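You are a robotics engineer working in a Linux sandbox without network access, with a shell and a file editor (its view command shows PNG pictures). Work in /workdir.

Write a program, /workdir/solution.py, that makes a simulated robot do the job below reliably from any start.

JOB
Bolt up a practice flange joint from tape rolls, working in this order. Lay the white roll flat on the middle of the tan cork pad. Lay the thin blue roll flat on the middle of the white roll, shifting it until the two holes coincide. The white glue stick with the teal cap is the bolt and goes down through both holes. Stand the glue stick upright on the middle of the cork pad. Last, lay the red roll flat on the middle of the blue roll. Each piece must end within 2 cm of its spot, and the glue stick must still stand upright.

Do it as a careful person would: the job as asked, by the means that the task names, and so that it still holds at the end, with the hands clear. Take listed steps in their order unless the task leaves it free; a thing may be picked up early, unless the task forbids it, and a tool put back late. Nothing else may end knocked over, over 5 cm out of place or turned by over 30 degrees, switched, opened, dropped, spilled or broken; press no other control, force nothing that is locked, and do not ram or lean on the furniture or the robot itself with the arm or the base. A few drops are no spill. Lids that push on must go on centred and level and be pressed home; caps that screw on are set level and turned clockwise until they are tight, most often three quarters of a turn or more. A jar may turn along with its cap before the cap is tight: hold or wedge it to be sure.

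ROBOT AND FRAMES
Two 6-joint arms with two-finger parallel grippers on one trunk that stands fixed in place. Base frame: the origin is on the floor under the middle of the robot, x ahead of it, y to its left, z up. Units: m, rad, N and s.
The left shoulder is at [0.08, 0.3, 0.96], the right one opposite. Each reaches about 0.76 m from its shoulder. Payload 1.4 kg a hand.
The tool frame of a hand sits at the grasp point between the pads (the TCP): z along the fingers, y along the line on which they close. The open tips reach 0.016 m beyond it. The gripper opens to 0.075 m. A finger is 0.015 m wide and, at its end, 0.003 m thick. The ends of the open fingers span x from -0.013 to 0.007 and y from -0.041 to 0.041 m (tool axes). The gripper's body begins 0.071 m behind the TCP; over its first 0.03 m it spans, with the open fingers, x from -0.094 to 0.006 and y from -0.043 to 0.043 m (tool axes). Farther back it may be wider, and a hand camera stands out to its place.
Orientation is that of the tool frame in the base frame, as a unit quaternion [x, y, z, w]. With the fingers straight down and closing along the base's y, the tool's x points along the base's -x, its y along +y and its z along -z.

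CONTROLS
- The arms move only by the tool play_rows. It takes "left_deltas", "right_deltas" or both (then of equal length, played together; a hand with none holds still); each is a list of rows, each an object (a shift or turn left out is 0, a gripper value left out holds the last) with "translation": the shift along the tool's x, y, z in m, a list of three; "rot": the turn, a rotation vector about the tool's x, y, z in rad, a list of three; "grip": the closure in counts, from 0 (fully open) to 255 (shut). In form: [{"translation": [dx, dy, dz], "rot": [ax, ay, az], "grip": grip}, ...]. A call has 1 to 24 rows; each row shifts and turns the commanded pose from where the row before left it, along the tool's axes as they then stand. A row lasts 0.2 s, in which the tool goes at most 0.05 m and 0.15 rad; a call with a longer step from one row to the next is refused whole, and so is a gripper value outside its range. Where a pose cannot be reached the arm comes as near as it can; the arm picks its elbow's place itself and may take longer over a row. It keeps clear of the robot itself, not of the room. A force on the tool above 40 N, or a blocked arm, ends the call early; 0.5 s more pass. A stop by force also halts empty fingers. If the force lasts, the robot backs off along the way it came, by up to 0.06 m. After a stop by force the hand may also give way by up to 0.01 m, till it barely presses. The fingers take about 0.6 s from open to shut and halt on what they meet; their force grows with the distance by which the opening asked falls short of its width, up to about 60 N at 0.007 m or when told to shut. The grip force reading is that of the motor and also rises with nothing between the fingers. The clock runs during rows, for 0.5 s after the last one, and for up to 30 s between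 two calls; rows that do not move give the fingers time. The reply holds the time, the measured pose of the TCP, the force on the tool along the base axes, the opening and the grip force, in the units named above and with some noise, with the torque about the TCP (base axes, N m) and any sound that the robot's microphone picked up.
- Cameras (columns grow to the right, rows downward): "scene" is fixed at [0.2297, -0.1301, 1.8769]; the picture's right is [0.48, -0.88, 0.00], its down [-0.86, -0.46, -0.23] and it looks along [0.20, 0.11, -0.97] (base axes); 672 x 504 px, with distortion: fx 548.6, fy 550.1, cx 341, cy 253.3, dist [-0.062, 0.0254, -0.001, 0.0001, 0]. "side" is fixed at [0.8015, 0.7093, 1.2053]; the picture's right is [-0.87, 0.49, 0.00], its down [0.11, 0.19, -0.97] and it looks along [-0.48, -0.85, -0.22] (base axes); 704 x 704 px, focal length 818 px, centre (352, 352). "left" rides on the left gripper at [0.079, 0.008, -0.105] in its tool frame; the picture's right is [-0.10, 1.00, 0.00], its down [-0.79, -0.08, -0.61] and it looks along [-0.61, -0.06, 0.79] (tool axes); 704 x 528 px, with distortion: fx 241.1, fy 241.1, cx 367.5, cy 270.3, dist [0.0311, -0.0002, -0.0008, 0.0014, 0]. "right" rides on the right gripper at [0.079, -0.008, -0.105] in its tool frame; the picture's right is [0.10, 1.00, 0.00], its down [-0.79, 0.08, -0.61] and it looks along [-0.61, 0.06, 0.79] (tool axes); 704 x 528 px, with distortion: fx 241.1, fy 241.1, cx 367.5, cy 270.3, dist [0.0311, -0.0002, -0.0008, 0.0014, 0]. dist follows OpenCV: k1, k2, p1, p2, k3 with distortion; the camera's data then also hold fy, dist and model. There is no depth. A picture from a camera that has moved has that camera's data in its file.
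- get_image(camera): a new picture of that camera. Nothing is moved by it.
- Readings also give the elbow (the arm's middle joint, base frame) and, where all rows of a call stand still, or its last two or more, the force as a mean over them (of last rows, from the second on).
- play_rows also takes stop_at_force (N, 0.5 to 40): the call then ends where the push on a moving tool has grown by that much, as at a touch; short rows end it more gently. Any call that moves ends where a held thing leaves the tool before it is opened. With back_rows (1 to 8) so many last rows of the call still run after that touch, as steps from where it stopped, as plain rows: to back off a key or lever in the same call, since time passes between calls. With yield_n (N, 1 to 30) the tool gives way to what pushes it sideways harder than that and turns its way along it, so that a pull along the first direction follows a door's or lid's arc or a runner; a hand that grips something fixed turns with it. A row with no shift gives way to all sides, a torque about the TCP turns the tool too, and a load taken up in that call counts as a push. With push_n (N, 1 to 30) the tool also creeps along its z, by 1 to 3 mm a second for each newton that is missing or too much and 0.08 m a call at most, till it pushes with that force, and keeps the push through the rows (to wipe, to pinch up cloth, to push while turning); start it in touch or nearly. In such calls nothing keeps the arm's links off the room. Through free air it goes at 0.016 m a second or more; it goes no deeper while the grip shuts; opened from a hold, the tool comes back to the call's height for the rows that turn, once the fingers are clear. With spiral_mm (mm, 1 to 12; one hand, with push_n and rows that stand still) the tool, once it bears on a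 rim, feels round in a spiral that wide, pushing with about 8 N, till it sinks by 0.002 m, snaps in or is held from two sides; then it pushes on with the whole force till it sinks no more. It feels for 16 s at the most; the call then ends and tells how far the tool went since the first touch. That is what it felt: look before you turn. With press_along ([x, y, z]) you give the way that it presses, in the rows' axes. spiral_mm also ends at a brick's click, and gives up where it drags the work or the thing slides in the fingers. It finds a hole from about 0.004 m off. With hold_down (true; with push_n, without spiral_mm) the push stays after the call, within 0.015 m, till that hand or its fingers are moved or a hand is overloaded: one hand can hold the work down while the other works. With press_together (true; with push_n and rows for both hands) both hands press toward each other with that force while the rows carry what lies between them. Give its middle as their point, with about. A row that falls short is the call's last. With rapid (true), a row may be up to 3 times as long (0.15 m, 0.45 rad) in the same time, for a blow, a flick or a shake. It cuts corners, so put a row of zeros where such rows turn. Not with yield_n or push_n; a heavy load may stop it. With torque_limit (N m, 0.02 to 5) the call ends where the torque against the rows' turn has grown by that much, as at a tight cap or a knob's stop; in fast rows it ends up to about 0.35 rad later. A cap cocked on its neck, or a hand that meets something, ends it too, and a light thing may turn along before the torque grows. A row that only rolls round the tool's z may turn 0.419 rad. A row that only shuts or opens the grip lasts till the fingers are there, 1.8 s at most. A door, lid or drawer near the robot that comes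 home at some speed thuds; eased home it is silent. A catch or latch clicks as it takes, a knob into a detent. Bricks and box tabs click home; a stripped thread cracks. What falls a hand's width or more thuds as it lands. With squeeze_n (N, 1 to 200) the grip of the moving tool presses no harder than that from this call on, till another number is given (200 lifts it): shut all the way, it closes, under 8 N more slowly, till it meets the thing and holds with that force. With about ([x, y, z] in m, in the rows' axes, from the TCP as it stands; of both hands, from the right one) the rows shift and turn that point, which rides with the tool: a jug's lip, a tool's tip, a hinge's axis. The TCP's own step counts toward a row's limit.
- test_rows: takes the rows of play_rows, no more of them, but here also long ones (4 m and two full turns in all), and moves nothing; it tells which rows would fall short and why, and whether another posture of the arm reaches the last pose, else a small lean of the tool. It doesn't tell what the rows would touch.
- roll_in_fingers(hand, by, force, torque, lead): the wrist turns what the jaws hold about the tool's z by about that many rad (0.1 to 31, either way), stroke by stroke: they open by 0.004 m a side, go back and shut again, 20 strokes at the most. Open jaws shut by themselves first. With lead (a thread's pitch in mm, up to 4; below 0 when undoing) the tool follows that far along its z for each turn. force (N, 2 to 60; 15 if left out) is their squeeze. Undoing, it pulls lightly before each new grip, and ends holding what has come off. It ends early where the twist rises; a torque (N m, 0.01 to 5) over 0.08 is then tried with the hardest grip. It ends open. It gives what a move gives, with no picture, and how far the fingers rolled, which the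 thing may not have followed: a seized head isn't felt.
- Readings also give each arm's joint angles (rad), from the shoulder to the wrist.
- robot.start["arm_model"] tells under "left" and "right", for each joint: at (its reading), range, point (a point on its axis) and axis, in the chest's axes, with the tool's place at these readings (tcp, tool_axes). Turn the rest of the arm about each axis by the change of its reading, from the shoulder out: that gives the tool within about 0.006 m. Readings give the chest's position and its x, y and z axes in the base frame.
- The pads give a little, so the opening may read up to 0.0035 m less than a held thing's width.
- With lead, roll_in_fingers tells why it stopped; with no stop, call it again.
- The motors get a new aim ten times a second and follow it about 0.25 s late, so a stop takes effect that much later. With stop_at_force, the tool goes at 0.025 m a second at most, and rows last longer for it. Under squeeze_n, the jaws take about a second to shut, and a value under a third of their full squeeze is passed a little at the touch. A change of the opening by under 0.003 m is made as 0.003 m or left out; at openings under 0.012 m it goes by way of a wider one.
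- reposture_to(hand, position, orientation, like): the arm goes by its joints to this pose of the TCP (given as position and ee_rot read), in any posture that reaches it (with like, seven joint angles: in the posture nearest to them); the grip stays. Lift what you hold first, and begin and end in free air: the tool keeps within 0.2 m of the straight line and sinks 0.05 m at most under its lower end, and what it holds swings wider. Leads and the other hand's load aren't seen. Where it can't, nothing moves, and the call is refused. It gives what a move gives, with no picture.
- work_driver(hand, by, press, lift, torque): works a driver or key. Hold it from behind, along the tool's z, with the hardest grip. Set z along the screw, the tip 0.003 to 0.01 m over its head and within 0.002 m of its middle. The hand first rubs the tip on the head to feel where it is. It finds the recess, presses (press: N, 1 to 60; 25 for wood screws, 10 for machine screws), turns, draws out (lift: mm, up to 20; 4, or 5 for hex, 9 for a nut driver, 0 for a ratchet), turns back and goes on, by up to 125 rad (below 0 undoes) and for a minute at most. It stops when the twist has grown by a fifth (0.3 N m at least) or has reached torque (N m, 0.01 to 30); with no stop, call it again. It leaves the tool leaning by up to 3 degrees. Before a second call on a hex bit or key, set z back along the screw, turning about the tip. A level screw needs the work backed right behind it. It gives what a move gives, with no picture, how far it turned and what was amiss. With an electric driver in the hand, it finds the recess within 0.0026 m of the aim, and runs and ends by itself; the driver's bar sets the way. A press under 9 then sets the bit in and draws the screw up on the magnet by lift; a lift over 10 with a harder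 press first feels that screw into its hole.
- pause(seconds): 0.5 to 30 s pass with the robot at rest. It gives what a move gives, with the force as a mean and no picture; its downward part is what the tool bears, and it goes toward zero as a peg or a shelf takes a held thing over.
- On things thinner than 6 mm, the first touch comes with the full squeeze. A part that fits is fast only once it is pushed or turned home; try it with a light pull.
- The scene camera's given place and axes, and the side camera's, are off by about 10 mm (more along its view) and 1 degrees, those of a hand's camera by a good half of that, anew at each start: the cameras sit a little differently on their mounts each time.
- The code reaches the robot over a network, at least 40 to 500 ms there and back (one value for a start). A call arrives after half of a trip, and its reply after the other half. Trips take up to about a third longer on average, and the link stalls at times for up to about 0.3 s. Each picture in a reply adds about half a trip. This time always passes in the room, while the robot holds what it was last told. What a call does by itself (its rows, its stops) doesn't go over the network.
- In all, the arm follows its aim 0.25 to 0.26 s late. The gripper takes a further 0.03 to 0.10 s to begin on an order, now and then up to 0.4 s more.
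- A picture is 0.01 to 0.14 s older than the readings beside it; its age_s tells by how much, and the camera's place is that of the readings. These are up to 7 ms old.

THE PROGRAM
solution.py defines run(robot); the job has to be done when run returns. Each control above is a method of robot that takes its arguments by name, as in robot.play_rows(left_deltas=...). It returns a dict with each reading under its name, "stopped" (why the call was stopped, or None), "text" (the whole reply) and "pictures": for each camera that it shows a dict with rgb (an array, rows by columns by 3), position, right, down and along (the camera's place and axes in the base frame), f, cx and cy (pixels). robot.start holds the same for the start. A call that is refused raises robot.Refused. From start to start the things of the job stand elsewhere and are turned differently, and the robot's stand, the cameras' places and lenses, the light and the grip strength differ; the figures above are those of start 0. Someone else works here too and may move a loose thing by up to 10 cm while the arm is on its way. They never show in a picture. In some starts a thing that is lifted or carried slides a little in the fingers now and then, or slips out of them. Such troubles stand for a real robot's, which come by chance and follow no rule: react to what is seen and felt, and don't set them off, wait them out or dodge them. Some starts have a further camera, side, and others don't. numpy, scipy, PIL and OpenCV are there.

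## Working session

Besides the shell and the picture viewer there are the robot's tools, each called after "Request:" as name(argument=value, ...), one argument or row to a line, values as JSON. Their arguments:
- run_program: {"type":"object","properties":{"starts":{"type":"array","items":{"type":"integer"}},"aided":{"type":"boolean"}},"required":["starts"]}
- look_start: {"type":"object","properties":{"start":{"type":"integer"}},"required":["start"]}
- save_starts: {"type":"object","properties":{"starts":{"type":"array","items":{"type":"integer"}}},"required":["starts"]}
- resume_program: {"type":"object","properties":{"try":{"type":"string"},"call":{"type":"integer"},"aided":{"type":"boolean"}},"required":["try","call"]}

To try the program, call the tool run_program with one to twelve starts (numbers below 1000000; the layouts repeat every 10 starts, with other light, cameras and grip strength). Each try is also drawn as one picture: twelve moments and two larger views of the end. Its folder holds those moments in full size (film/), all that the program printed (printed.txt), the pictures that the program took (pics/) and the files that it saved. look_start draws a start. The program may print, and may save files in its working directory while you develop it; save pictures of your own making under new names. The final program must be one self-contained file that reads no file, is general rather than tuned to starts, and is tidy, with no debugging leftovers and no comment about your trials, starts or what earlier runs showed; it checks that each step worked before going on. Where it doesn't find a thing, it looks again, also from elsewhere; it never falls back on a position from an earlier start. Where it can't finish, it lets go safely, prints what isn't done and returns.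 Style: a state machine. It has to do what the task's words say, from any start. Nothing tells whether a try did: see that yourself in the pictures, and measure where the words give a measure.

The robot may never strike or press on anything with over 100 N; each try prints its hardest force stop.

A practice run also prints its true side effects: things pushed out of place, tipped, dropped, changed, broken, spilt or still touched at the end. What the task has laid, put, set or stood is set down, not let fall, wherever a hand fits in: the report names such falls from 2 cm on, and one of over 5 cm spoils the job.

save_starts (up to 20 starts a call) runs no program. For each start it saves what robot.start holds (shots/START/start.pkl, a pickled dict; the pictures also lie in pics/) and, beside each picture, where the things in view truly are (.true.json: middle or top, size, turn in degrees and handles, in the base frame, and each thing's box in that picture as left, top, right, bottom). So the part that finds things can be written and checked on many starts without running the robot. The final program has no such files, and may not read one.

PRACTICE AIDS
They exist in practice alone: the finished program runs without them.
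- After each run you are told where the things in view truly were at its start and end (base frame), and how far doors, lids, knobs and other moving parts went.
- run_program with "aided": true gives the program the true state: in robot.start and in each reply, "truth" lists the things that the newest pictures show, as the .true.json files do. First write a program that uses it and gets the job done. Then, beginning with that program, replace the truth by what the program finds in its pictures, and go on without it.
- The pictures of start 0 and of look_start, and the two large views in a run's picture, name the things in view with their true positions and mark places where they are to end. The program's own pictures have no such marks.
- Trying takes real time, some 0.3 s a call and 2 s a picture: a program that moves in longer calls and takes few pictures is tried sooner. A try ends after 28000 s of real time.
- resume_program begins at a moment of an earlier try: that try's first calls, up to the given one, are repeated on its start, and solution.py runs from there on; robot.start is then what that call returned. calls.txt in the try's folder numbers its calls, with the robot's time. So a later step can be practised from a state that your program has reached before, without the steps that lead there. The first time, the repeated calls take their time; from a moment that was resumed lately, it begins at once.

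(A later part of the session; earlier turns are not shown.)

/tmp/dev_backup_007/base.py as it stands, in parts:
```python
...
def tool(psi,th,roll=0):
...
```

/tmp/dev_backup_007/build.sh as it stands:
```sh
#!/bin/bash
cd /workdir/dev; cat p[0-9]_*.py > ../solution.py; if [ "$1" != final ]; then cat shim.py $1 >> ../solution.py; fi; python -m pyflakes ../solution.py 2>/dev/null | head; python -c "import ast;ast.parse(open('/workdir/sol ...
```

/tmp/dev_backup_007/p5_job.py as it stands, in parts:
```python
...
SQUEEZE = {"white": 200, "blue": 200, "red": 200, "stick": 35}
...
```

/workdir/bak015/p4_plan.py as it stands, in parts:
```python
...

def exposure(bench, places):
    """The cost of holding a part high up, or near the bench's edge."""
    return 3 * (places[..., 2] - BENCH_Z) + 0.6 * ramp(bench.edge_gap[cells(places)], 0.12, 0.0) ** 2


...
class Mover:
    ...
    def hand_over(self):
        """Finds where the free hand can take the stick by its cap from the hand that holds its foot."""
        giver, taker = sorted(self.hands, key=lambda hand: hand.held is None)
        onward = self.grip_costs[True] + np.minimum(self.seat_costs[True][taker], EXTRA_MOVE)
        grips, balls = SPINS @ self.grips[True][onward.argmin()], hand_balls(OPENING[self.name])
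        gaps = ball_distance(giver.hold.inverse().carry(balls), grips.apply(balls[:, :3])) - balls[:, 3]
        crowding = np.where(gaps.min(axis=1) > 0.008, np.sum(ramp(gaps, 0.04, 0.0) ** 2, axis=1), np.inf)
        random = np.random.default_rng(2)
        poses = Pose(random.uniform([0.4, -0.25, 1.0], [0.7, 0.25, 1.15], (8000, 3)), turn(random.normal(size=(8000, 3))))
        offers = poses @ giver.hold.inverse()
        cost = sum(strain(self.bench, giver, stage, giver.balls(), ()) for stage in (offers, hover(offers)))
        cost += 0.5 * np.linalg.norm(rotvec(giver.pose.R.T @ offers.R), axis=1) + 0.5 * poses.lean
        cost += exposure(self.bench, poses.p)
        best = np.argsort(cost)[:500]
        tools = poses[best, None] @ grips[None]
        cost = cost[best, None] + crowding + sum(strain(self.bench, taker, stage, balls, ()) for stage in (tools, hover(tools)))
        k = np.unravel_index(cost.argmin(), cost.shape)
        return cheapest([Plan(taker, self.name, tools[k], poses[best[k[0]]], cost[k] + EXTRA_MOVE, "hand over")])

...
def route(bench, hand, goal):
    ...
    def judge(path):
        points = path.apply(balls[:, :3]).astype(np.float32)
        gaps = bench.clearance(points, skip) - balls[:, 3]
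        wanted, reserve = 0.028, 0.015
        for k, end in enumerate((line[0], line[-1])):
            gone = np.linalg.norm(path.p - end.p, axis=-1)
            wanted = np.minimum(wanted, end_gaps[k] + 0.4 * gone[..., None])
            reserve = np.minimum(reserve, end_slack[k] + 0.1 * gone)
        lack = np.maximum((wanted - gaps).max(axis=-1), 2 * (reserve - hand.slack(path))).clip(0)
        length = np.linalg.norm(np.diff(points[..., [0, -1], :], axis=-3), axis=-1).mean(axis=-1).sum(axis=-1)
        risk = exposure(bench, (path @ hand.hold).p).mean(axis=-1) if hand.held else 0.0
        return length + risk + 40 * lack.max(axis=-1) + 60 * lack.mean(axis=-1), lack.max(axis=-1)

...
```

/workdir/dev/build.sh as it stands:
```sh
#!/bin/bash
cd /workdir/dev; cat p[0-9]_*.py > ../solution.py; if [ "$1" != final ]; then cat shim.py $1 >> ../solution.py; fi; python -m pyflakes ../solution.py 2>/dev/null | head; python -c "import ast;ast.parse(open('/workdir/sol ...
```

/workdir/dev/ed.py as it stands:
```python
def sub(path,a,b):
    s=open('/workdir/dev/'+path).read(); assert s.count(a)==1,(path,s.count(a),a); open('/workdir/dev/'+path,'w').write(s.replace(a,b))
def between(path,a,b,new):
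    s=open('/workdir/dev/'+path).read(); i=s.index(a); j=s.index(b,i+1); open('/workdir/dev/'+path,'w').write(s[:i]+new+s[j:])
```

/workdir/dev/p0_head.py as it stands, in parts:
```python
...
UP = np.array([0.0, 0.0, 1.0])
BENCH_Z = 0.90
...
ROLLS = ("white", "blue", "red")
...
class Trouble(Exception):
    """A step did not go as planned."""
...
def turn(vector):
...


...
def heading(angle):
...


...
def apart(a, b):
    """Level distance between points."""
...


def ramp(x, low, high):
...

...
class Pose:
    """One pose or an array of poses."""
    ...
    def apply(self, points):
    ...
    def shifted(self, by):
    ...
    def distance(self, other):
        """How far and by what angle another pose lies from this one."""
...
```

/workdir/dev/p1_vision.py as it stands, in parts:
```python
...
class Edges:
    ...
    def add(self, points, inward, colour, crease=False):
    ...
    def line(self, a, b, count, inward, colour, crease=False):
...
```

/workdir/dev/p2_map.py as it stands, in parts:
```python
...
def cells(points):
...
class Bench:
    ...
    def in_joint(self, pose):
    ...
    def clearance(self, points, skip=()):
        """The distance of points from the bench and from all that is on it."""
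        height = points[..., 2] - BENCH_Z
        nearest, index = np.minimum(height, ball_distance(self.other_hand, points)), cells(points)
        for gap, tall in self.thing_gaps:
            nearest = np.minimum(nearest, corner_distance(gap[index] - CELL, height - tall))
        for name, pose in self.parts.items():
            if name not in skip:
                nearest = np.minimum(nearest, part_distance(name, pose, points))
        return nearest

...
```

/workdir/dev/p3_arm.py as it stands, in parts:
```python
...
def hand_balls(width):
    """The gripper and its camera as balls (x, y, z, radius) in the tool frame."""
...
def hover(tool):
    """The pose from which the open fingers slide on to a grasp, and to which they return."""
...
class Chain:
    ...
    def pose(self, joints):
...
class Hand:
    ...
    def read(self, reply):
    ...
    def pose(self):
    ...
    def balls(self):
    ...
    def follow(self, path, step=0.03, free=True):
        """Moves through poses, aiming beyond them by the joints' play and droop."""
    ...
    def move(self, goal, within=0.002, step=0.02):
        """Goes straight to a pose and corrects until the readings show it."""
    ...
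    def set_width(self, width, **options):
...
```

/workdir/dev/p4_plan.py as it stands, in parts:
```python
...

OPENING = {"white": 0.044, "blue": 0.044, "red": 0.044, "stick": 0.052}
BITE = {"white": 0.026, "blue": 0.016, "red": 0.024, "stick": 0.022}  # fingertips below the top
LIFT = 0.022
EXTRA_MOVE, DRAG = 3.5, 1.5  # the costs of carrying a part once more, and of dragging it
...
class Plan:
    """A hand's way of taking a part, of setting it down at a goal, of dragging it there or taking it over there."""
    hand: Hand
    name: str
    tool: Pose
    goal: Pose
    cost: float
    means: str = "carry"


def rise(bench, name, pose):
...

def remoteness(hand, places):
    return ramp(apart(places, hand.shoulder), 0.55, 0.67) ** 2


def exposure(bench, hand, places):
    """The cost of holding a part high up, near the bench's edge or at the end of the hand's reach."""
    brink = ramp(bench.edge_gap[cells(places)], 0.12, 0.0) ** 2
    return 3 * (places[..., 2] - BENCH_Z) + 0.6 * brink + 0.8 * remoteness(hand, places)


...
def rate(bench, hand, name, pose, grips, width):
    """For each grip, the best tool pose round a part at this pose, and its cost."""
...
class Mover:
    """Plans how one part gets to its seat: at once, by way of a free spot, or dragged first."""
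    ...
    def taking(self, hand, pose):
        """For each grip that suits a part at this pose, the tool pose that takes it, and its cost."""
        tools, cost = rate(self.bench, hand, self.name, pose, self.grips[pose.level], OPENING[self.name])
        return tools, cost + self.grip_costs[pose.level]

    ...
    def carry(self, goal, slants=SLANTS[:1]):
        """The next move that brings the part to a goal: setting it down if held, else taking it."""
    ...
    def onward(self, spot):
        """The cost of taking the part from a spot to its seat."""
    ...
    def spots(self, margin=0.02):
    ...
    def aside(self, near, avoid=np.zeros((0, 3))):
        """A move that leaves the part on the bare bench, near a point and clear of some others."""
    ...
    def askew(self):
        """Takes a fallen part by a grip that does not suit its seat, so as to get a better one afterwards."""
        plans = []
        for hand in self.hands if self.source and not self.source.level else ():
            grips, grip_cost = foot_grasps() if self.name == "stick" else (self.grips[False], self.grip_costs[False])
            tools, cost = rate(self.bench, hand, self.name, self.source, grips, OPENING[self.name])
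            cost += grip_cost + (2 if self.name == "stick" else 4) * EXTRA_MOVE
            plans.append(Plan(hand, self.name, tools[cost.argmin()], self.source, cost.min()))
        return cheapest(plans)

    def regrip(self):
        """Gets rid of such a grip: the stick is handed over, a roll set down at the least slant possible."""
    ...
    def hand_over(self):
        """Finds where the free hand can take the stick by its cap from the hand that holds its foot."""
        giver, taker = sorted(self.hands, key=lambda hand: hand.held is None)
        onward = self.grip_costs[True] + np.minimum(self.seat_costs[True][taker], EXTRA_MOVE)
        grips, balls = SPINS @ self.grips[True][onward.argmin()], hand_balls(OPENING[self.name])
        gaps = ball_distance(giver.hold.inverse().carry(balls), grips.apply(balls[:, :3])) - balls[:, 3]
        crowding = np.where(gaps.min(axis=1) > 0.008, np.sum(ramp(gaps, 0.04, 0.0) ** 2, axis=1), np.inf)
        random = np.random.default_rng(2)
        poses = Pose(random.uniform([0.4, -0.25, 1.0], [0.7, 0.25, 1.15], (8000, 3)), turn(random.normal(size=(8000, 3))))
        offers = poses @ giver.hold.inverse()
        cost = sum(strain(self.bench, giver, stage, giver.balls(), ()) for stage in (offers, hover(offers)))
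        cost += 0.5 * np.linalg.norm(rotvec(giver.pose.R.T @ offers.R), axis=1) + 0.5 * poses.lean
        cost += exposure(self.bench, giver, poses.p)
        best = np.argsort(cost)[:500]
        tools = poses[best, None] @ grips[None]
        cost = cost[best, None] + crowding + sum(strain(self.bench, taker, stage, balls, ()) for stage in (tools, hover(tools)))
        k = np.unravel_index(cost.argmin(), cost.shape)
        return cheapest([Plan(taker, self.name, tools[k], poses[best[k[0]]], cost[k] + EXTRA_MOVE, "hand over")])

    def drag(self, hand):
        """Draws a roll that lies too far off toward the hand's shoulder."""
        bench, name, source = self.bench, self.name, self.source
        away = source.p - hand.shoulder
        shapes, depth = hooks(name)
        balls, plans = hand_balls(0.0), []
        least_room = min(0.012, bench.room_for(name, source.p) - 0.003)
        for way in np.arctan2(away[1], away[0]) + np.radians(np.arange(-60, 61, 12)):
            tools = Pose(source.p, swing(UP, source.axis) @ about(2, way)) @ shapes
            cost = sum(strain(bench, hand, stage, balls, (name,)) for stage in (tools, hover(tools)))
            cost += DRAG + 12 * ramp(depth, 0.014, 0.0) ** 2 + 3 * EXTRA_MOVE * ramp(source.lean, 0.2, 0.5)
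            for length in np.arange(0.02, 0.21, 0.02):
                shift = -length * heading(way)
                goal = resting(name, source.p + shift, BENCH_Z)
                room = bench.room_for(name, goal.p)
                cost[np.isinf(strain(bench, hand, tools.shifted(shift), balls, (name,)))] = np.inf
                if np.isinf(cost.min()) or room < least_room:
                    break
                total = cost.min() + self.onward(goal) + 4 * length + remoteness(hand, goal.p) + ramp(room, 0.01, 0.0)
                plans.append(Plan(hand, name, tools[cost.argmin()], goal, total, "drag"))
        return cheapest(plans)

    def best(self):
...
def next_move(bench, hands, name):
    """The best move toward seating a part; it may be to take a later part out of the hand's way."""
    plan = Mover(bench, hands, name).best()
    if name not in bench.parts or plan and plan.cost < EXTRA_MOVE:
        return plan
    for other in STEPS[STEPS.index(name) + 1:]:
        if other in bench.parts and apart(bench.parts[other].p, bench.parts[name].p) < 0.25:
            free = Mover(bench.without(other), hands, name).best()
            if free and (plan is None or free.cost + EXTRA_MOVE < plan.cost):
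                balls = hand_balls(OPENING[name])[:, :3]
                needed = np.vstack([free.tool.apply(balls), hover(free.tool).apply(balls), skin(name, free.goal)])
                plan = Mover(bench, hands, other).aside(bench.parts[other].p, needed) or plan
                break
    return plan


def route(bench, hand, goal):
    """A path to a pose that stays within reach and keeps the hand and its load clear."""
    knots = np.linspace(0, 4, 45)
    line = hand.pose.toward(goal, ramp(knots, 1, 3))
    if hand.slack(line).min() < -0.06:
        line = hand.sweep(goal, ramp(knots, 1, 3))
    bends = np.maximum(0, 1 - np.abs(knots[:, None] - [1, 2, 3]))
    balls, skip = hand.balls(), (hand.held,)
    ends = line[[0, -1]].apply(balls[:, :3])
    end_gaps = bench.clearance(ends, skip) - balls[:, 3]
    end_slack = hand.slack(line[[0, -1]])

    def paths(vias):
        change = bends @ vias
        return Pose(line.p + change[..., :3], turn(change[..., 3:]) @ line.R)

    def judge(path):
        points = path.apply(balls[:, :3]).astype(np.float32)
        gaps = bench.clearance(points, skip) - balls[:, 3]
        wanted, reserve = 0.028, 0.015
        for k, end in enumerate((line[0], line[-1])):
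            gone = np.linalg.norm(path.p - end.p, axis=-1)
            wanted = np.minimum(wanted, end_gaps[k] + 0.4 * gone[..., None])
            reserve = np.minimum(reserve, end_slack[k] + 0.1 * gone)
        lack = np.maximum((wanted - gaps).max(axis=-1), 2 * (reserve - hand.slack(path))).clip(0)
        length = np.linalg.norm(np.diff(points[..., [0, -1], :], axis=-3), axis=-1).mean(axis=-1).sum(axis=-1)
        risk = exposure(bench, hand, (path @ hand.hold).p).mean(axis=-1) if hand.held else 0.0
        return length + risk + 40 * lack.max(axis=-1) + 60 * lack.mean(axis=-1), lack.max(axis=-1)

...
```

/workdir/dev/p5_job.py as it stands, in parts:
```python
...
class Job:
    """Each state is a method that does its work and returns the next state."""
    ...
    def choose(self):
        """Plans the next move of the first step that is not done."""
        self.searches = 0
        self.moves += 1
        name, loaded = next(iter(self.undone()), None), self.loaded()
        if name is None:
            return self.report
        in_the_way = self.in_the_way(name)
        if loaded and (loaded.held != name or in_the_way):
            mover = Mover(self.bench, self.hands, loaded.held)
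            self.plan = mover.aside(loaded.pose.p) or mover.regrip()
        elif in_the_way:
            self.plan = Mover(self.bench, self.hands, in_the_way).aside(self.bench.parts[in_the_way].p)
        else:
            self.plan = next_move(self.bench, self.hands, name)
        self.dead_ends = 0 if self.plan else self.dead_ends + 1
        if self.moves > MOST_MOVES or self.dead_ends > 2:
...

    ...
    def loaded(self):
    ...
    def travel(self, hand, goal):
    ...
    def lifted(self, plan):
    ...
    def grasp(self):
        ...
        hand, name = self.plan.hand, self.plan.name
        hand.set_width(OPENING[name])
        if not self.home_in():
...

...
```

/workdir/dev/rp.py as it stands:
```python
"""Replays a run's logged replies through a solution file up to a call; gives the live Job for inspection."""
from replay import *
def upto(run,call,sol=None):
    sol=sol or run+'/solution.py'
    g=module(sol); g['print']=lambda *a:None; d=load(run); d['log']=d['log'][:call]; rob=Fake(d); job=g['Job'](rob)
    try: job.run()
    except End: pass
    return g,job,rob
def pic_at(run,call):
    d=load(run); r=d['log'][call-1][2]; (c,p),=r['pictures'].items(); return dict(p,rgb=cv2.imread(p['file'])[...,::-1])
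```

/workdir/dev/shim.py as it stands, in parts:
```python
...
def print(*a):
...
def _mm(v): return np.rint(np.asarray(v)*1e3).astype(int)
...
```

View /workdir/runs/016_start4/film.png

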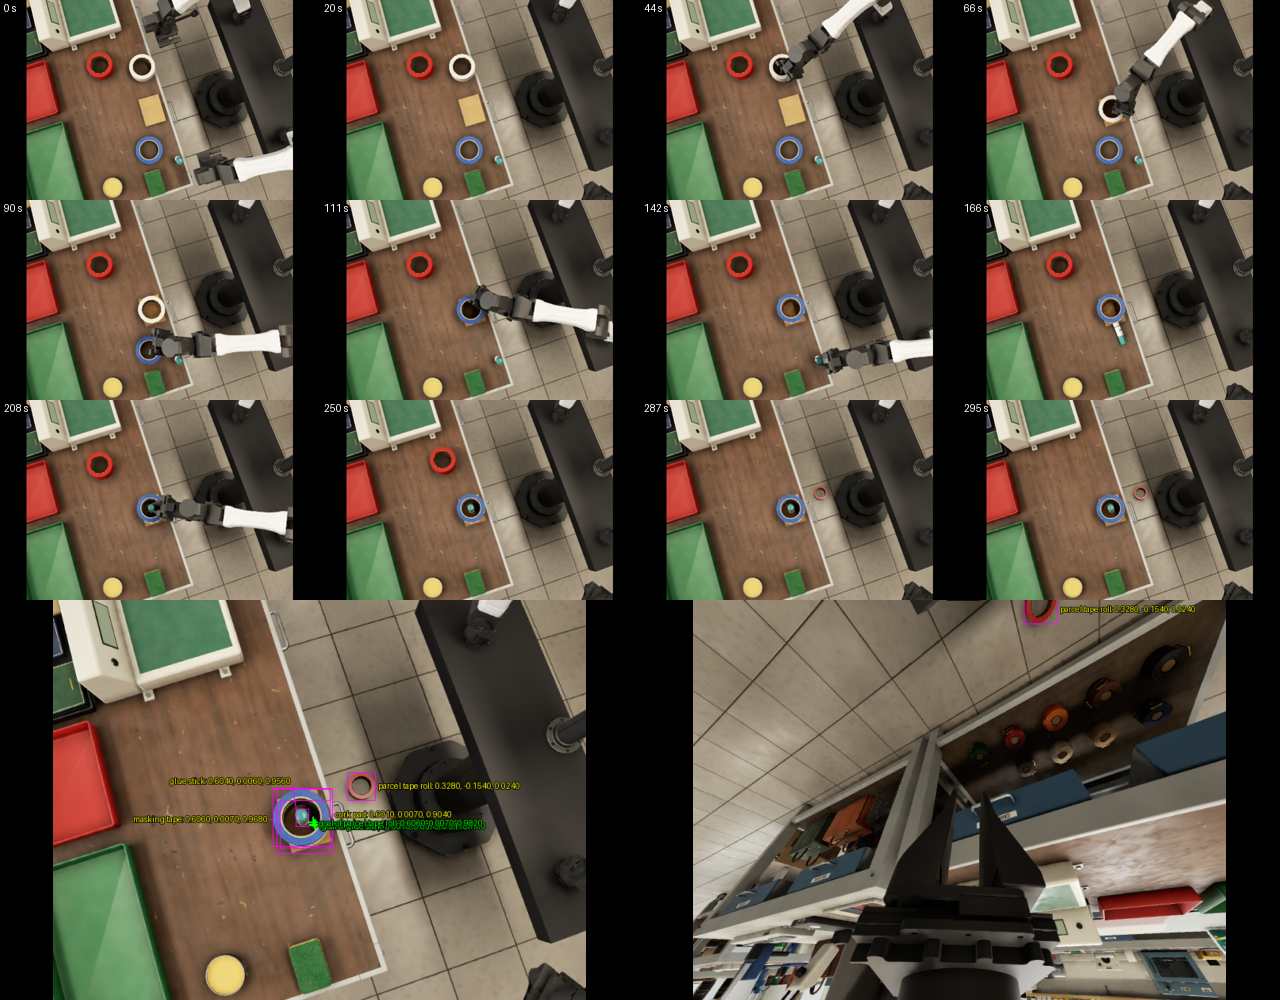

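```bash
cd /workdir/dev; cat t_lying.py; cat > t_s1.py <<'E'
from rp import *
np.set_printoptions(precision=3,suppress=True,linewidth=200)
g,job,rob=upto('../runs/016_start1',100)
E
grep -n "SAB\|stick" ../runs/016_start0/dbg.txt ../runs/016_start6/dbg.txt ../runs/016_start8/dbg.txt | grep -A3 "SAB stick" | cut -c1-220; python - <<'E'
import cv2,numpy as np
ims=[]
for r,n in (('016_start1','ov025_scene.jpg'),):
    im=cv2.imread(f'/workdir/runs/{r}/{n}'); cv2.imwrite('/tmp/m.png',cv2.resize(im,None,fx=2,fy=2,interpolation=cv2.INTER_CUBIC))
E
```

```text
from t_plan import *
def simulate(b,hands,most=10):
    out=[]
    for it in range(most):
        p=next_move(b,hands,'stick')
        if p is None: return False,out+['NONE']
        h=p.hand
        if p.means=='hand over':
            g,=[x for x in hands if x is not h]; off=p.goal@g.hold.inverse(); T=lambda t:f"{np.degrees(np.arccos(-t.axis[2])):.0f}/{np.degrees(np.arcsin(t.R[2,1])):.0f}"
            out.append(f"pass({p.goal.p.round(2)},lean{np.degrees(p.goal.lean):.0f},g{T(off)},t{T(p.tool)},{p.cost:.1f})")
            try:
                route(b,g,off); g.reading=g.as_read(off); b.parts['stick']=p.goal
                route(b.beside(off.carry(hand_balls(.024))),h,hover(p.tool)); del b.parts['stick']
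                g.held=None; h.held,h.hold='stick',p.tool.inverse()@p.goal; h.reading=h.as_read(p.tool); h.width=.024
                g.reading=g.as_read(hover(off)); route(b.beside(p.tool.carry(h.balls())),g,g.station(*PARK)); g.reading=g.as_read(g.station(*PARK))
            except Trouble as t: return False,out+[str(t)]
        elif h.held:
            try: route(b,h,p.tool.shifted(rise(b,p.name,p.goal)*UP))
            except Trouble as t: return False,out+['place '+str(t)]
            h.reading=h.as_read(h.station(*PARK))
            b.parts[p.name]=p.goal if p.goal.lean>1 else resting(p.name,p.goal.p,underside(p.name,p.goal)); h.held=None
            out.append(f"put{'L' if p.goal.lean>1 else 'U'}({p.goal.p[0]:.2f},{p.goal.p[1]:.2f},{p.cost:.0f})")
            if b.miss('stick')<.01: return True,out
        elif p.means=='drag':
            b.parts[p.name]=p.goal; out.append('drag')
        else:
            try: route(b,h,hover(p.tool))
            except Trouble as t: return False,out+['pick '+str(t)]
            h.held,h.hold=p.name,p.tool.inverse()@b.parts.pop(p.name); h.width=.024; h.reading=h.as_read(p.tool.shifted(.022*UP))
            sk=np.degrees(np.arcsin(h.hold.axis[1]))
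            if p.name=='stick':
                R=swing(h.hold.axis,unit(h.hold.axis*[1,0,1])); c=np.array([0,0,.016]); h.hold=Pose((c+R@(h.hold.p-c))*[1,0,1],R@h.hold.R)
            out.append(f"{h.side[0]}:{p.name[0]}({p.cost:.0f},skew{sk:.0f},z{h.hold.inverse().p[2]*1e3:.0f})")
    return False,out
if __name__=='__main__':
  ok=n=0
  for s in map(int,sys.argv[2:]):
    b,hands=world(s); src=b.parts['stick'].p
    for k in('white','blue'): b.parts[k]=b.seat(k)
    rng=np.random.default_rng(s); base=dict(b.parts); j=0
    while j<int(sys.argv[1]):
        u=rng.uniform(0,.7); xy=(src+u*(b.parts['pad'].p-src))[:2]+rng.normal(size=2)*.05+[.02,0]; yaw=rng.uniform(0,2*np.pi)
        pose=Pose(np.array([*xy,BENCH_Z+.0121]),turn(np.pi/2*heading(yaw)))
        b.parts=dict(base); sk=skin('stick',pose)
        if b.edge_gap[cells(pose.p)]<.015 or b.overlap('stick',pose)>0 or b.thing_gaps[0][0][cells(sk)].min()<.002: continue
        j+=1; b.parts['stick']=pose
        for h in hands: h.held=None; h.width=.044; h.reading=h.as_read(h.station(*PARK))
        t0=time.time(); r,out=simulate(b,hands); ok+=r; n+=1
        print(s,xy.round(2),'cap',int(np.degrees(np.arctan2(pose.axis[1],pose.axis[0]))),r,' '.join(out),round(time.time()-t0),flush=True)
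  print(ok,n)
../runs/016_start0/dbg.txt:84:SAB stick at [ 523   42 1046]
../runs/016_start0/dbg.txt:87:The glue stick has slipped out of the fingers.
../runs/016_start0/dbg.txt:90:    ov25 map {'red': [605, -261, 924], 'pad': [488, -34, 904], 'white': [491, -32, 933], 'blue': [492, -35, 968], 'stick': [482, 68, 913, 92]} miss {'white': 3.0, 'blue': 3.6}
../runs/016_start0/dbg.txt:91:[97] pick stick left cost 9.98 tilt 44 off -0 roll 1 slack 190 goal [480 100 948]
--
../runs/016_start6/dbg.txt:82:SAB stick at [ 461  -39 1059]
../runs/016_start6/dbg.txt:85:The glue stick has slipped out of the fingers.
../runs/016_start6/dbg.txt:88:    ov25 map {'red': [685, -312, 924], 'pad': [439, -90, 904], 'white': [442, -89, 932], 'blue': [444, -91, 968], 'stick': [431, 36, 912, 90]} miss {'white': 3.0, 'blue': 3.3}
../runs/016_start6/dbg.txt:89:[98] pick stick right cost 4.17 tilt 35 off -71 roll -6 slack 32 goal [439 -90 956]
--
../runs/016_start8/dbg.txt:89:SAB stick at [ 596  107 1025]
../runs/016_start8/dbg.txt:92:The glue stick has slipped out of the fingers.
../runs/016_start8/dbg.txt:95:    ov26 map {'red': [707, -158, 924], 'pad': [547, -54, 904], 'white': [550, -55, 932], 'blue': [551, -57, 968], 'stick': [590, 100, 948]} miss {'white': 2.4, 'blue': 3.1}
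../runs/016_start8/dbg.txt:96:[107] pick stick left cost 1.80 tilt 65 off 1 roll 0 slack 121 goal [547 -54 956]
```

View /tmp/m.png

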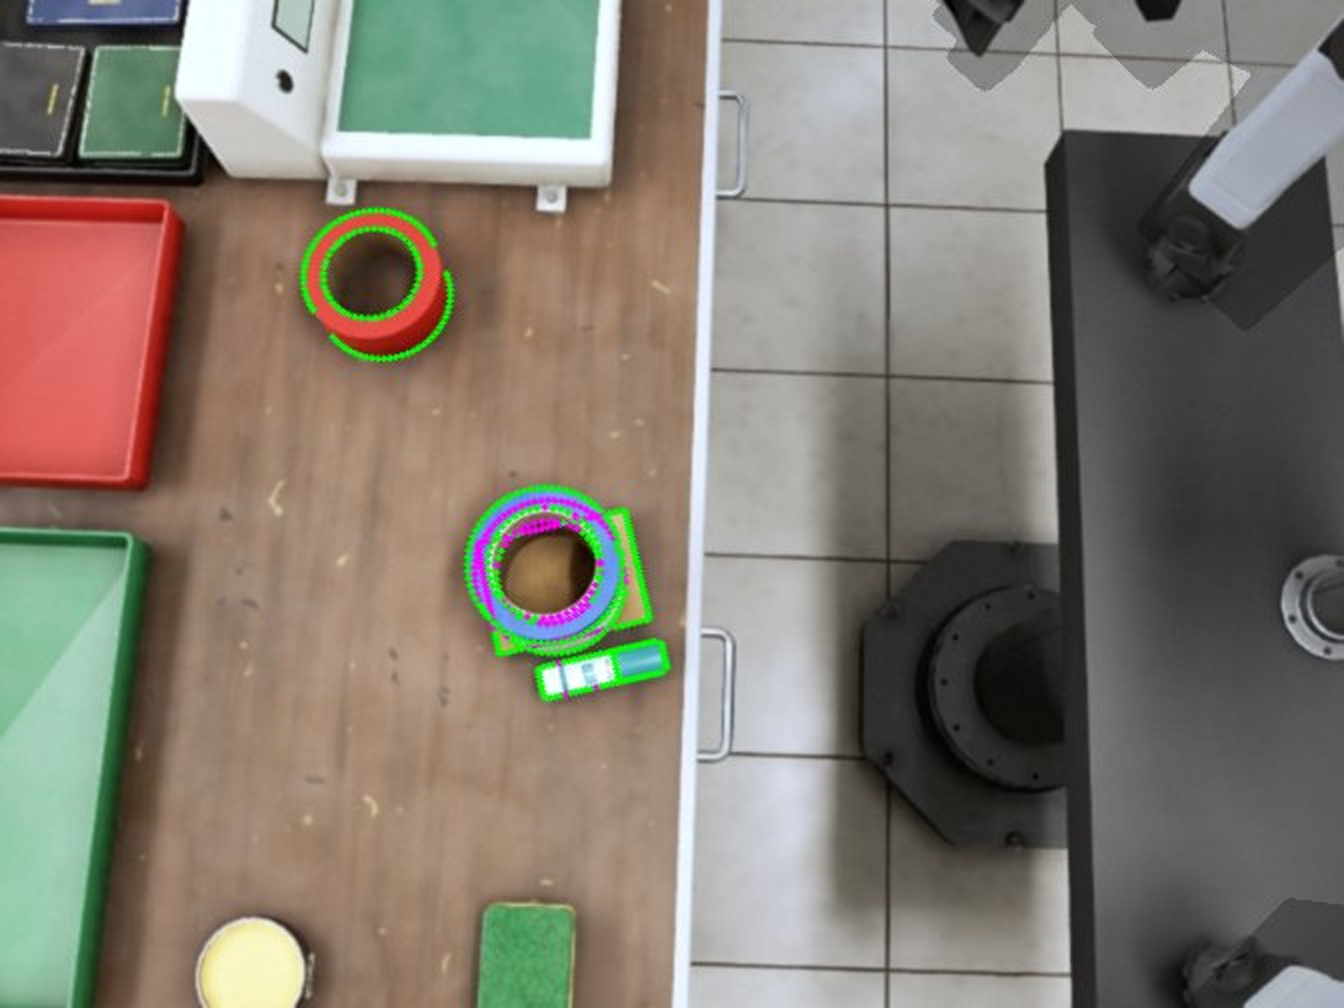

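```bash
cd /workdir/dev; python - <<'E'
from ed import *
sub('p4_plan.py','''def remoteness(hand, places):
    return ramp(apart(places, hand.shoulder), 0.55, 0.67) ** 2


def exposure(bench, hand, places):
    """The cost of holding a part high up, near the bench's edge or at the end of the hand's reach."""
    brink = ramp(bench.edge_gap[cells(places)], 0.12, 0.0) ** 2
    return 3 * (places[..., 2] - BENCH_Z) + 0.6 * brink + 0.8 * remoteness(hand, places)
''','''def exposure(bench, places):
    """The cost of holding a part high up, or near the bench's edge."""
    return 4 * (places[..., 2] - BENCH_Z) + 0.9 * ramp(bench.edge_gap[cells(places)], 0.15, 0.0) ** 2
''')
sub('p4_plan.py','exposure(self.bench, giver, poses.p)','exposure(self.bench, poses.p)')
sub('p4_plan.py','exposure(bench, hand, (path @ hand.hold).p)','exposure(bench, (path @ hand.hold).p)')
sub('p4_plan.py','''                total = cost.min() + self.onward(goal) + 4 * length + remoteness(hand, goal.p) + ramp(room, 0.01, 0.0)
''','''                awkward = ramp(apart(goal.p, hand.shoulder), 0.55, 0.67) ** 2 + ramp(room, 0.01, 0.0)
                total = cost.min() + 4 * length + awkward + self.onward(goal)
''')
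sub('p4_plan.py','''OPENING = {"white": 0.044, "blue": 0.044, "red": 0.044, "stick": 0.052}
''','''OPENING, WIDE_OPENING = 0.044, 0.052
''')
s=open('p4_plan.py').read()
s=s.replace('''tools, cost = rate(self.bench, hand, self.name, self.source, grips, OPENING[self.name])
            cost += grip_cost + (2 if self.name == "stick" else 4) * EXTRA_MOVE
            plans.append(Plan(hand, self.name, tools[cost.argmin()], self.source, cost.min()))''','''tools, cost = rate(self.bench, hand, self.name, self.source, grips, WIDE_OPENING)
            cost += grip_cost + (2 if self.name == "stick" else 4) * EXTRA_MOVE
            plans.append(Plan(hand, self.name, tools[cost.argmin()], self.source, cost.min(), opening=WIDE_OPENING))''')
s=s.replace('OPENING[self.name]','OPENING').replace('OPENING[name]','OPENING')
s=s.replace('''    means: str = "carry"
''','''    means: str = "carry"
    opening: float = OPENING
''')
open('p4_plan.py','w').write(s)
sub('p5_job.py','hand.set_width(OPENING[name])','hand.set_width(self.plan.opening)')
sub('p2_map.py','''        """The distance of points from the bench and from all that is on it."""''','''        """The distance of points from the bench and from all that is on it; the thin pad counts as bench."""''')
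sub('p2_map.py','''            if name not in skip:
                nearest''','''            if name not in (*skip, "pad"):
                nearest''')
sub('p4_plan.py','''        wanted, reserve = 0.028, 0.015
''','''        wanted, reserve = margins, 0.015
''')
sub('p4_plan.py','''    ends = line[[0, -1]].apply(balls[:, :3])
''','''    margins = np.where(np.arange(len(balls)) < len(hand_balls(0.0)), 0.028, 0.02)  # of the hand, of its load
    ends = line[[0, -1]].apply(balls[:, :3])
''')
s=open('t_lying.py').read()
s=s.replace("u=rng.uniform(0,.7); xy=(src+u*(b.parts['pad'].p-src))[:2]+rng.normal(size=2)*.05+[.02,0]","u=rng.uniform(0.2,.8); xy=(src+u*(b.parts['pad'].p-src))[:2]+rng.normal(size=2)*.04+[.01,0]")
open('t_lying.py','w').write(s)
E
./build.sh; export OMP_NUM_THREADS=1; (timeout 560 python t_lying.py 10 1 2 3 5 > /tmp/f1.txt &  timeout 560 python t_lying.py 10 4 7 9 8 > /tmp/f2.txt; wait); cat /tmp/f1.txt /tmp/f2.txt | cut -c1-170
```

```text
1 [0.54 0.08] cap 4 True l:s(8,skew0,z-39) pass([0.6  0.1  1.03],lean59,g75/13,t82/58,5.2) putU(0.59,0.01,1) 3
1 [0.56 0.11] cap -96 True l:s(11,skew-15,z-37) pass([0.62 0.12 1.02],lean57,g70/17,t74/57,5.1) putU(0.59,0.01,1) 3
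1 [0.56 0.2 ] cap 134 True l:s(8,skew-0,z-18) pass([0.55 0.06 1.06],lean103,g78/-61,t97/-77,6.1) putU(0.59,0.01,1) 3
1 [0.66 0.09] cap -75 True l:s(12,skew-30,z-40) pass([0.6  0.02 1.05],lean78,g62/8,t79/76,5.0) putU(0.59,0.01,1) 3
1 [0.55 0.09] cap -142 True l:s(16,skew-30,z-16) putU(0.52,0.22,6) l:s(2,skew0,z40) putU(0.59,0.01,1) 1
1 [0.55 0.09] cap -149 False NONE 0
1 [0.54 0.11] cap -160 True l:s(9,skew-15,z-18) pass([0.61 0.2  1.03],lean43,g52/-41,t104/-18,5.4) putU(0.59,0.01,1) 3
1 [0.57 0.1 ] cap 45 False NONE 0
1 [0.57 0.13] cap 52 True l:s(15,skew30,z-39) pass([0.6  0.1  1.03],lean59,g92/48,t85/57,5.4) putU(0.59,0.01,1) 3
1 [0.53 0.17] cap -51 True l:s(8,skew0,z-37) pass([0.63 0.11 1.04],lean61,g67/19,t84/60,4.9) putU(0.59,0.01,1) 3
2 [0.52 0.11] cap -56 True l:s(8,skew0,z-37) pass([0.62 0.12 1.01],lean66,g63/25,t71/65,5.0) putU(0.57,-0.06,1) 3
2 [0.6  0.06] cap -70 True l:s(9,skew-0,z-40) pass([0.59 0.13 1.03],lean73,g68/13,t71/70,5.0) putU(0.57,-0.06,1) 3
2 [0.52 0.17] cap -35 True l:s(8,skew-0,z-37) pass([0.59 0.13 1.03],lean73,g66/41,t71/70,5.3) putU(0.57,-0.06,1) 3
2 [0.52 0.12] cap 137 True l:s(8,skew0,z-20) pass([0.6  0.07 1.03],lean27,g67/-26,t68/-25,5.7) putU(0.57,-0.06,1) 3
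2 [0.56 0.13] cap -170 True l:s(8,skew-0,z-18) pass([0.61 0.15 1.03],lean38,g58/-37,t79/-32,5.6) putU(0.57,-0.06,1) 3
2 [0.59 0.07] cap 56 False NONE 0
2 [0.6  0.05] cap -12 True l:s(8,skew-0,z-39) pass([ 0.68 -0.04  1.02],lean61,g91/50,t67/60,5.4) putU(0.57,-0.06,1) 3
2 [0.57 0.06] cap -19 True l:s(8,skew-0,z-37) pass([ 0.68 -0.04  1.02],lean61,g85/50,t75/61,5.3) putU(0.57,-0.06,1) 3
2 [0.53 0.14] cap -82 True l:s(8,skew0,z-39) pass([ 0.67 -0.04  1.01],lean62,g78/33,t69/61,5.0) putU(0.57,-0.06,1) 3
2 [0.56 0.13] cap -179 True l:s(8,skew0,z-18) pass([0.62 0.03 1.03],lean61,g71/-61,t76/-61,5.5) putU(0.57,-0.06,1) 3
3 [ 0.75 -0.05] cap 96 False NONE 0
3 [ 0.57 -0.08] cap -105 False NONE 0
3 [0.58 0.01] cap 15 True r:s(8,skew0,z-39) pass([ 0.62 -0.09  1.05],lean61,g83/-39,t90/-33,5.4) putU(0.56,0.14,6) r:s(2,skew0,z39) putU(0.64,-0.11,1) 3
3 [0.63 0.02] cap 23 True r:s(9,skew0,z-40) pass([ 0.62 -0.09  1.05],lean61,g87/-35,t90/-33,5.3) putU(0.56,0.14,6) r:s(2,skew0,z39) putU(0.64,-0.11,1) 3
3 [0.65 0.  ] cap -171 True r:s(11,skew0,z43) putU(0.56,-0.30,6) r:s(2,skew0,z39) putU(0.64,-0.11,1) 2
3 [ 0.62 -0.01] cap -144 True r:s(13,skew0,z43) putU(0.56,-0.30,6) r:s(2,skew0,z39) putU(0.64,-0.11,1) 1
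3 [0.55 0.01] cap -102 True r:s(9,skew-0,z-16) putU(0.56,-0.18,6) r:s(2,skew0,z39) putU(0.64,-0.11,1) 1
3 [ 0.6 -0. ] cap -59 True l:s(9,skew-0,z-39) pass([0.63 0.11 1.04],lean61,g73/15,t84/60,4.9) putU(0.64,-0.11,1) 3
3 [0.54 0.04] cap -44 True l:s(8,skew0,z-37) pass([0.61 0.12 1.01],lean52,g72/7,t85/50,4.9) putU(0.64,-0.11,1) 3
3 [0.52 0.04] cap -102 True r:s(9,skew-0,z-16) putU(0.56,-0.18,6) r:s(2,skew0,z39) putU(0.64,-0.11,1) 2
5 [0.56 0.23] cap -73 True l:s(9,skew0,z-39) pass([0.62 0.12 1.02],lean57,g84/33,t76/56,4.9) putU(0.53,0.03,1) 3
5 [0.63 0.27] cap -5 True l:s(8,skew0,z-37) pass([ 0.62 -0.02  1.08],lean23,g104/11,t72/15,5.4) putU(0.53,0.03,1) 3
5 [0.62 0.2 ] cap -146 True l:s(9,skew0,z-16) putU(0.56,0.14,5) l:s(1,skew0,z42) putU(0.53,0.03,1) 1
5 [0.57 0.17] cap -66 True l:s(9,skew-0,z-37) pass([0.62 0.12 1.02],lean57,g82/41,t76/56,5.0) putU(0.53,0.03,1) 3
5 [0.54 0.14] cap 26 True l:s(16,skew30,z-39) pass([0.6  0.1  1.01],lean61,g72/10,t74/61,5.2) putU(0.53,0.03,1) 3
5 [0.55 0.13] cap -4 True l:s(10,skew15,z-39) pass([ 0.62 -0.02  1.11],lean35,g106/26,t74/31,5.4) putU(0.53,0.03,1) 3
5 [0.55 0.3 ] cap -145 True l:s(10,skew0,z43) putU(0.56,0.30,5) l:s(1,skew0,z42) putU(0.53,0.03,1) 2
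5 [0.57 0.27] cap 152 True l:s(8,skew0,z-18) pass([0.57 0.14 1.06],lean62,g46/-46,t93/-53,5.9) putU(0.53,0.03,1) 3
5 [0.58 0.12] cap 140 True l:s(10,skew0,z43) putU(0.56,0.30,5) l:s(1,skew0,z42) putU(0.53,0.03,1) 1
5 [0.54 0.25] cap 45 True l:s(8,skew0,z-37) pass([0.6  0.1  1.01],lean61,g72/31,t74/61,5.6) putU(0.53,0.03,1) 3
35 40
4 [0.6  0.13] cap -60 True l:s(8,skew-0,z-39) pass([0.63 0.11 1.04],lean61,g72/11,t84/60,5.1) putU(0.60,0.01,1) 3
4 [0.57 0.11] cap -41 True l:s(8,skew-0,z-37) pass([0.63 0.11 1.04],lean61,g70/28,t84/60,5.2) putU(0.60,0.01,1) 3
4 [0.59 0.13] cap 75 True l:s(12,skew30,z-16) putU(0.60,0.30,6) l:s(2,skew0,z39) putU(0.60,0.01,1) 1
4 [0.6  0.15] cap -74 True l:s(9,skew0,z-37) pass([0.65 0.13 1.04],lean78,g85/-71,t94/74,5.5) putU(0.60,0.01,1) 3
4 [0.61 0.19] cap 51 True l:s(9,skew15,z-39) pass([0.6  0.1  1.03],lean59,g92/48,t85/57,5.8) putU(0.60,0.01,1) 3
4 [0.65 0.17] cap 163 True l:s(10,skew0,z-16) pass([0.65 0.09 1.01],lean62,g66/-61,t71/-61,6.0) putU(0.60,0.01,1) 3
4 [0.58 0.18] cap 132 True l:s(8,skew0,z-18) pass([0.42 0.13 1.  ],lean74,g53/-52,t97/-68,6.3) putU(0.60,0.01,1) 3
4 [0.62 0.16] cap 47 True l:s(12,skew30,z-37) pass([ 0.65 -0.01  1.05],lean56,g87/45,t86/54,5.5) putU(0.60,0.01,1) 3
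4 [0.56 0.17] cap 121 True l:s(8,skew0,z-18) pass([0.58 0.21 1.  ],lean81,g80/-79,t73/-73,6.1) putU(0.60,0.01,1) 3
4 [0.59 0.22] cap 26 True l:s(8,skew-0,z-37) pass([ 0.65 -0.01  1.05],lean56,g79/34,t75/56,5.5) putU(0.60,0.01,1) 3
7 [0.57 0.06] cap -8 True l:s(11,skew15,z-40) pass([ 0.56 -0.13  1.09],lean65,g76/10,t80/64,5.5) putU(0.56,-0.02,1) 3
7 [0.53 0.07] cap 10 True l:s(9,skew0,z-39) pass([0.6  0.1  1.01],lean61,g71/-3,t74/61,5.4) putU(0.56,-0.02,1) 2
7 [0.55 0.14] cap -34 True l:s(8,skew0,z-37) pass([0.59 0.13 1.03],lean73,g66/41,t71/70,5.3) putU(0.56,-0.02,1) 3
7 [0.55 0.12] cap -145 True l:s(4,skew-0,z41) putU(0.56,-0.02,1) 1
7 [0.53 0.17] cap 125 True l:s(8,skew0,z-18) pass([ 0.55 -0.04  1.03],lean83,g76/-76,t96/-76,6.1) putU(0.56,-0.02,1) 3
7 [0.55 0.17] cap -35 True l:s(8,skew0,z-37) pass([0.59 0.13 1.03],lean73,g66/41,t71/70,5.3) putU(0.56,-0.02,1) 3
7 [0.53 0.09] cap -55 True l:s(8,skew0,z-37) pass([0.62 0.12 1.01],lean66,g63/25,t63/61,5.0) putU(0.56,-0.02,1) 3
7 [0.53 0.11] cap -25 True l:s(8,skew-0,z-37) pass([ 0.68 -0.04  1.02],lean61,g82/47,t75/61,5.3) putU(0.56,-0.02,1) 3
7 [0.6  0.12] cap -134 True l:s(9,skew-15,z-16) putU(0.56,0.18,6) l:s(2,skew0,z40) putU(0.56,-0.02,1) 1
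7 [0.54 0.13] cap -179 True l:s(8,skew0,z-18) pass([0.62 0.03 1.03],lean61,g71/-61,t76/-61,5.5) putU(0.56,-0.02,1) 3
9 [0.6  0.08] cap -119 True l:s(13,skew-30,z-16) pass([0.66 0.11 1.06],lean66,g64/-63,t92/-63,5.9) putU(0.62,-0.02,1) 3
9 [0.56 0.08] cap -66 True l:s(8,skew-0,z-39) pass([0.63 0.11 1.04],lean61,g72/6,t84/60,5.0) putU(0.62,-0.02,1) 3
9 [0.7 0.2] cap -167 True l:s(15,skew-0,z43) putU(0.60,0.22,9) l:s(2,skew0,z38) putU(0.62,-0.02,2) 1
9 [0.66 0.1 ] cap 176 True l:s(12,skew15,z-15) pass([0.66 0.05 1.08],lean69,g60/-60,t103/-56,7.7) putU(0.62,-0.02,1) 3
9 [0.62 0.15] cap -8 True l:s(8,skew-0,z-37) pass([0.6  0.1  1.03],lean59,g66/5,t82/58,5.4) putU(0.62,-0.02,1) 3
9 [0.65 0.11] cap -61 True l:s(9,skew-0,z-40) pass([0.63 0.11 1.04],lean61,g81/15,t84/60,5.1) putU(0.62,-0.02,1) 3
9 [0.57 0.07] cap -29 True l:s(8,skew-0,z-37) pass([0.61 0.12 1.01],lean52,g75/18,t85/50,5.2) putU(0.62,-0.02,1) 3
9 [0.63 0.12] cap -124 True l:s(13,skew-30,z-16) pass([0.64 0.11 1.03],lean77,g65/-64,t87/-77,5.9) putU(0.62,-0.02,1) 3
9 [0.57 0.11] cap 56 True r:s(9,skew0,z-40) pass([ 0.64 -0.02  1.05],lean57,g86/-18,t103/-45,5.1) putU(0.62,-0.02,2) 2
9 [0.69 0.03] cap 159 False NONE 0
8 [0.57 0.03] cap -166 True l:s(14,skew-30,z-18) pass([0.6  0.14 1.09],lean57,g48/-46,t88/-46,5.9) putU(0.54,-0.06,1) 3
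8 [0.7  0.14] cap 2 True l:s(9,skew-0,z-40) pass([0.61 0.04 1.08],lean58,g85/19,t72/58,5.6) putU(0.54,-0.06,1) 3
8 [0.69 0.07] cap 62 False NONE 0
8 [0.69 0.06] cap 142 True l:s(11,skew0,z43) putU(0.56,0.26,6) l:s(2,skew0,z40) putU(0.54,-0.06,1) 2
8 [0.64 0.12] cap 51 True l:s(12,skew30,z-39) pass([0.58 0.06 1.04],lean45,g93/27,t77/40,5.6) putU(0.54,-0.06,1) 2
8 [0.67 0.  ] cap -9 True l:s(14,skew30,z-40) pass([0.63 0.16 1.03],lean78,g74/44,t75/75,5.3) putU(0.54,-0.06,1) 2
8 [0.7  0.09] cap 41 False NONE 0
8 [0.62 0.11] cap 21 True l:s(8,skew-0,z-39) pass([0.58 0.06 1.04],lean45,g87/7,t77/40,5.6) putU(0.54,-0.06,1) 3
8 [0.61 0.02] cap 93 True l:s(12,skew-0,z42) putU(0.56,0.06,5) r:s(1,skew0,z41) putU(0.54,-0.06,1) 2
8 [0.56 0.13] cap 136 True l:s(8,skew-0,z-18) pass([0.62 0.11 1.09],lean98,g88/-78,t98/-81,6.3) putU(0.54,-0.06,1) 3
37 40
```

```bash
cd /workdir/dev; python - <<'E'
from ed import *
sub('p5_job.py','''        if loaded and (loaded.held != name or in_the_way):
            mover = Mover(self.bench, self.hands, loaded.held)
            self.plan = mover.aside(loaded.pose.p) or mover.regrip()
''','''        if loaded and (loaded.held != name or in_the_way):
            mover = Mover(self.bench, self.hands, loaded.held)
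            self.plan = mover.aside(loaded.pose.p) or mover.regrip()
        elif loaded and name in ROLLS and self.bench.in_joint(self.way_back.goal):  # bares its support to the camera
            mover = Mover(self.bench, self.hands, name)
            self.plan = mover.aside(loaded.pose.p) or mover.best()
''')
E
cat > sab2.py <<'E'


# ---- practice only: tip the stick over in a random direction; let go of the blue roll on the way
SAB={'blue':(0.5,0.95)}
_pl=Job.place; _DONE=set()
def _sab(self):
    name,hand=self.plan.name,self.plan.hand
    if name in ('stick',*SAB) and name not in _DONE and self.bench.in_joint(self.plan.goal):
        _DONE.add(name)
        rng=np.random.default_rng(int(abs(hand.reading.p.sum())*1e5))
        if name=='stick':
            m=Mover(self.bench,self.hands,name); spots=[s for s in m.spots(0.05) if s.p[1]>self.bench.parts['pad'].p[1] and self.bench.edge_gap[cells(s.p)]>.075]
            for _ in range(60):
                s=spots[rng.integers(len(spots))]; p=m.carry(Pose(s.p+.006*UP,turn(0.45*heading(rng.uniform(0,6.28)))))
                if p: break
            self.travel(hand,p.tool.shifted(.02*UP)); hand.move(p.tool,within=.005)
        else:
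            path=route(self.bench,hand,self.lifted(self.plan))
            s=np.cumsum([0]+[a.distance(b)[0] for a,b in zip(path,path[1:])]); k=int(np.searchsorted(s,rng.uniform(*SAB[name])*s[-1]))+1
            hand.follow(path[:k],step=0.022)
        print(f'SAB {name} at {_mm((hand.pose@hand.hold).p)}')
        try:
            hand.set_width(hand.width+0.02)
            if name=='stick': hand.move(hover(hand.pose),within=.02)
            hand.set_width(0.0,squeeze_n=SQUEEZE[name])
        except Trouble: pass
        raise Trouble('practice drop')
    return _pl(self)
Job.place=_sab
E
./build.sh sab2.py
```

```text
(no output)
```

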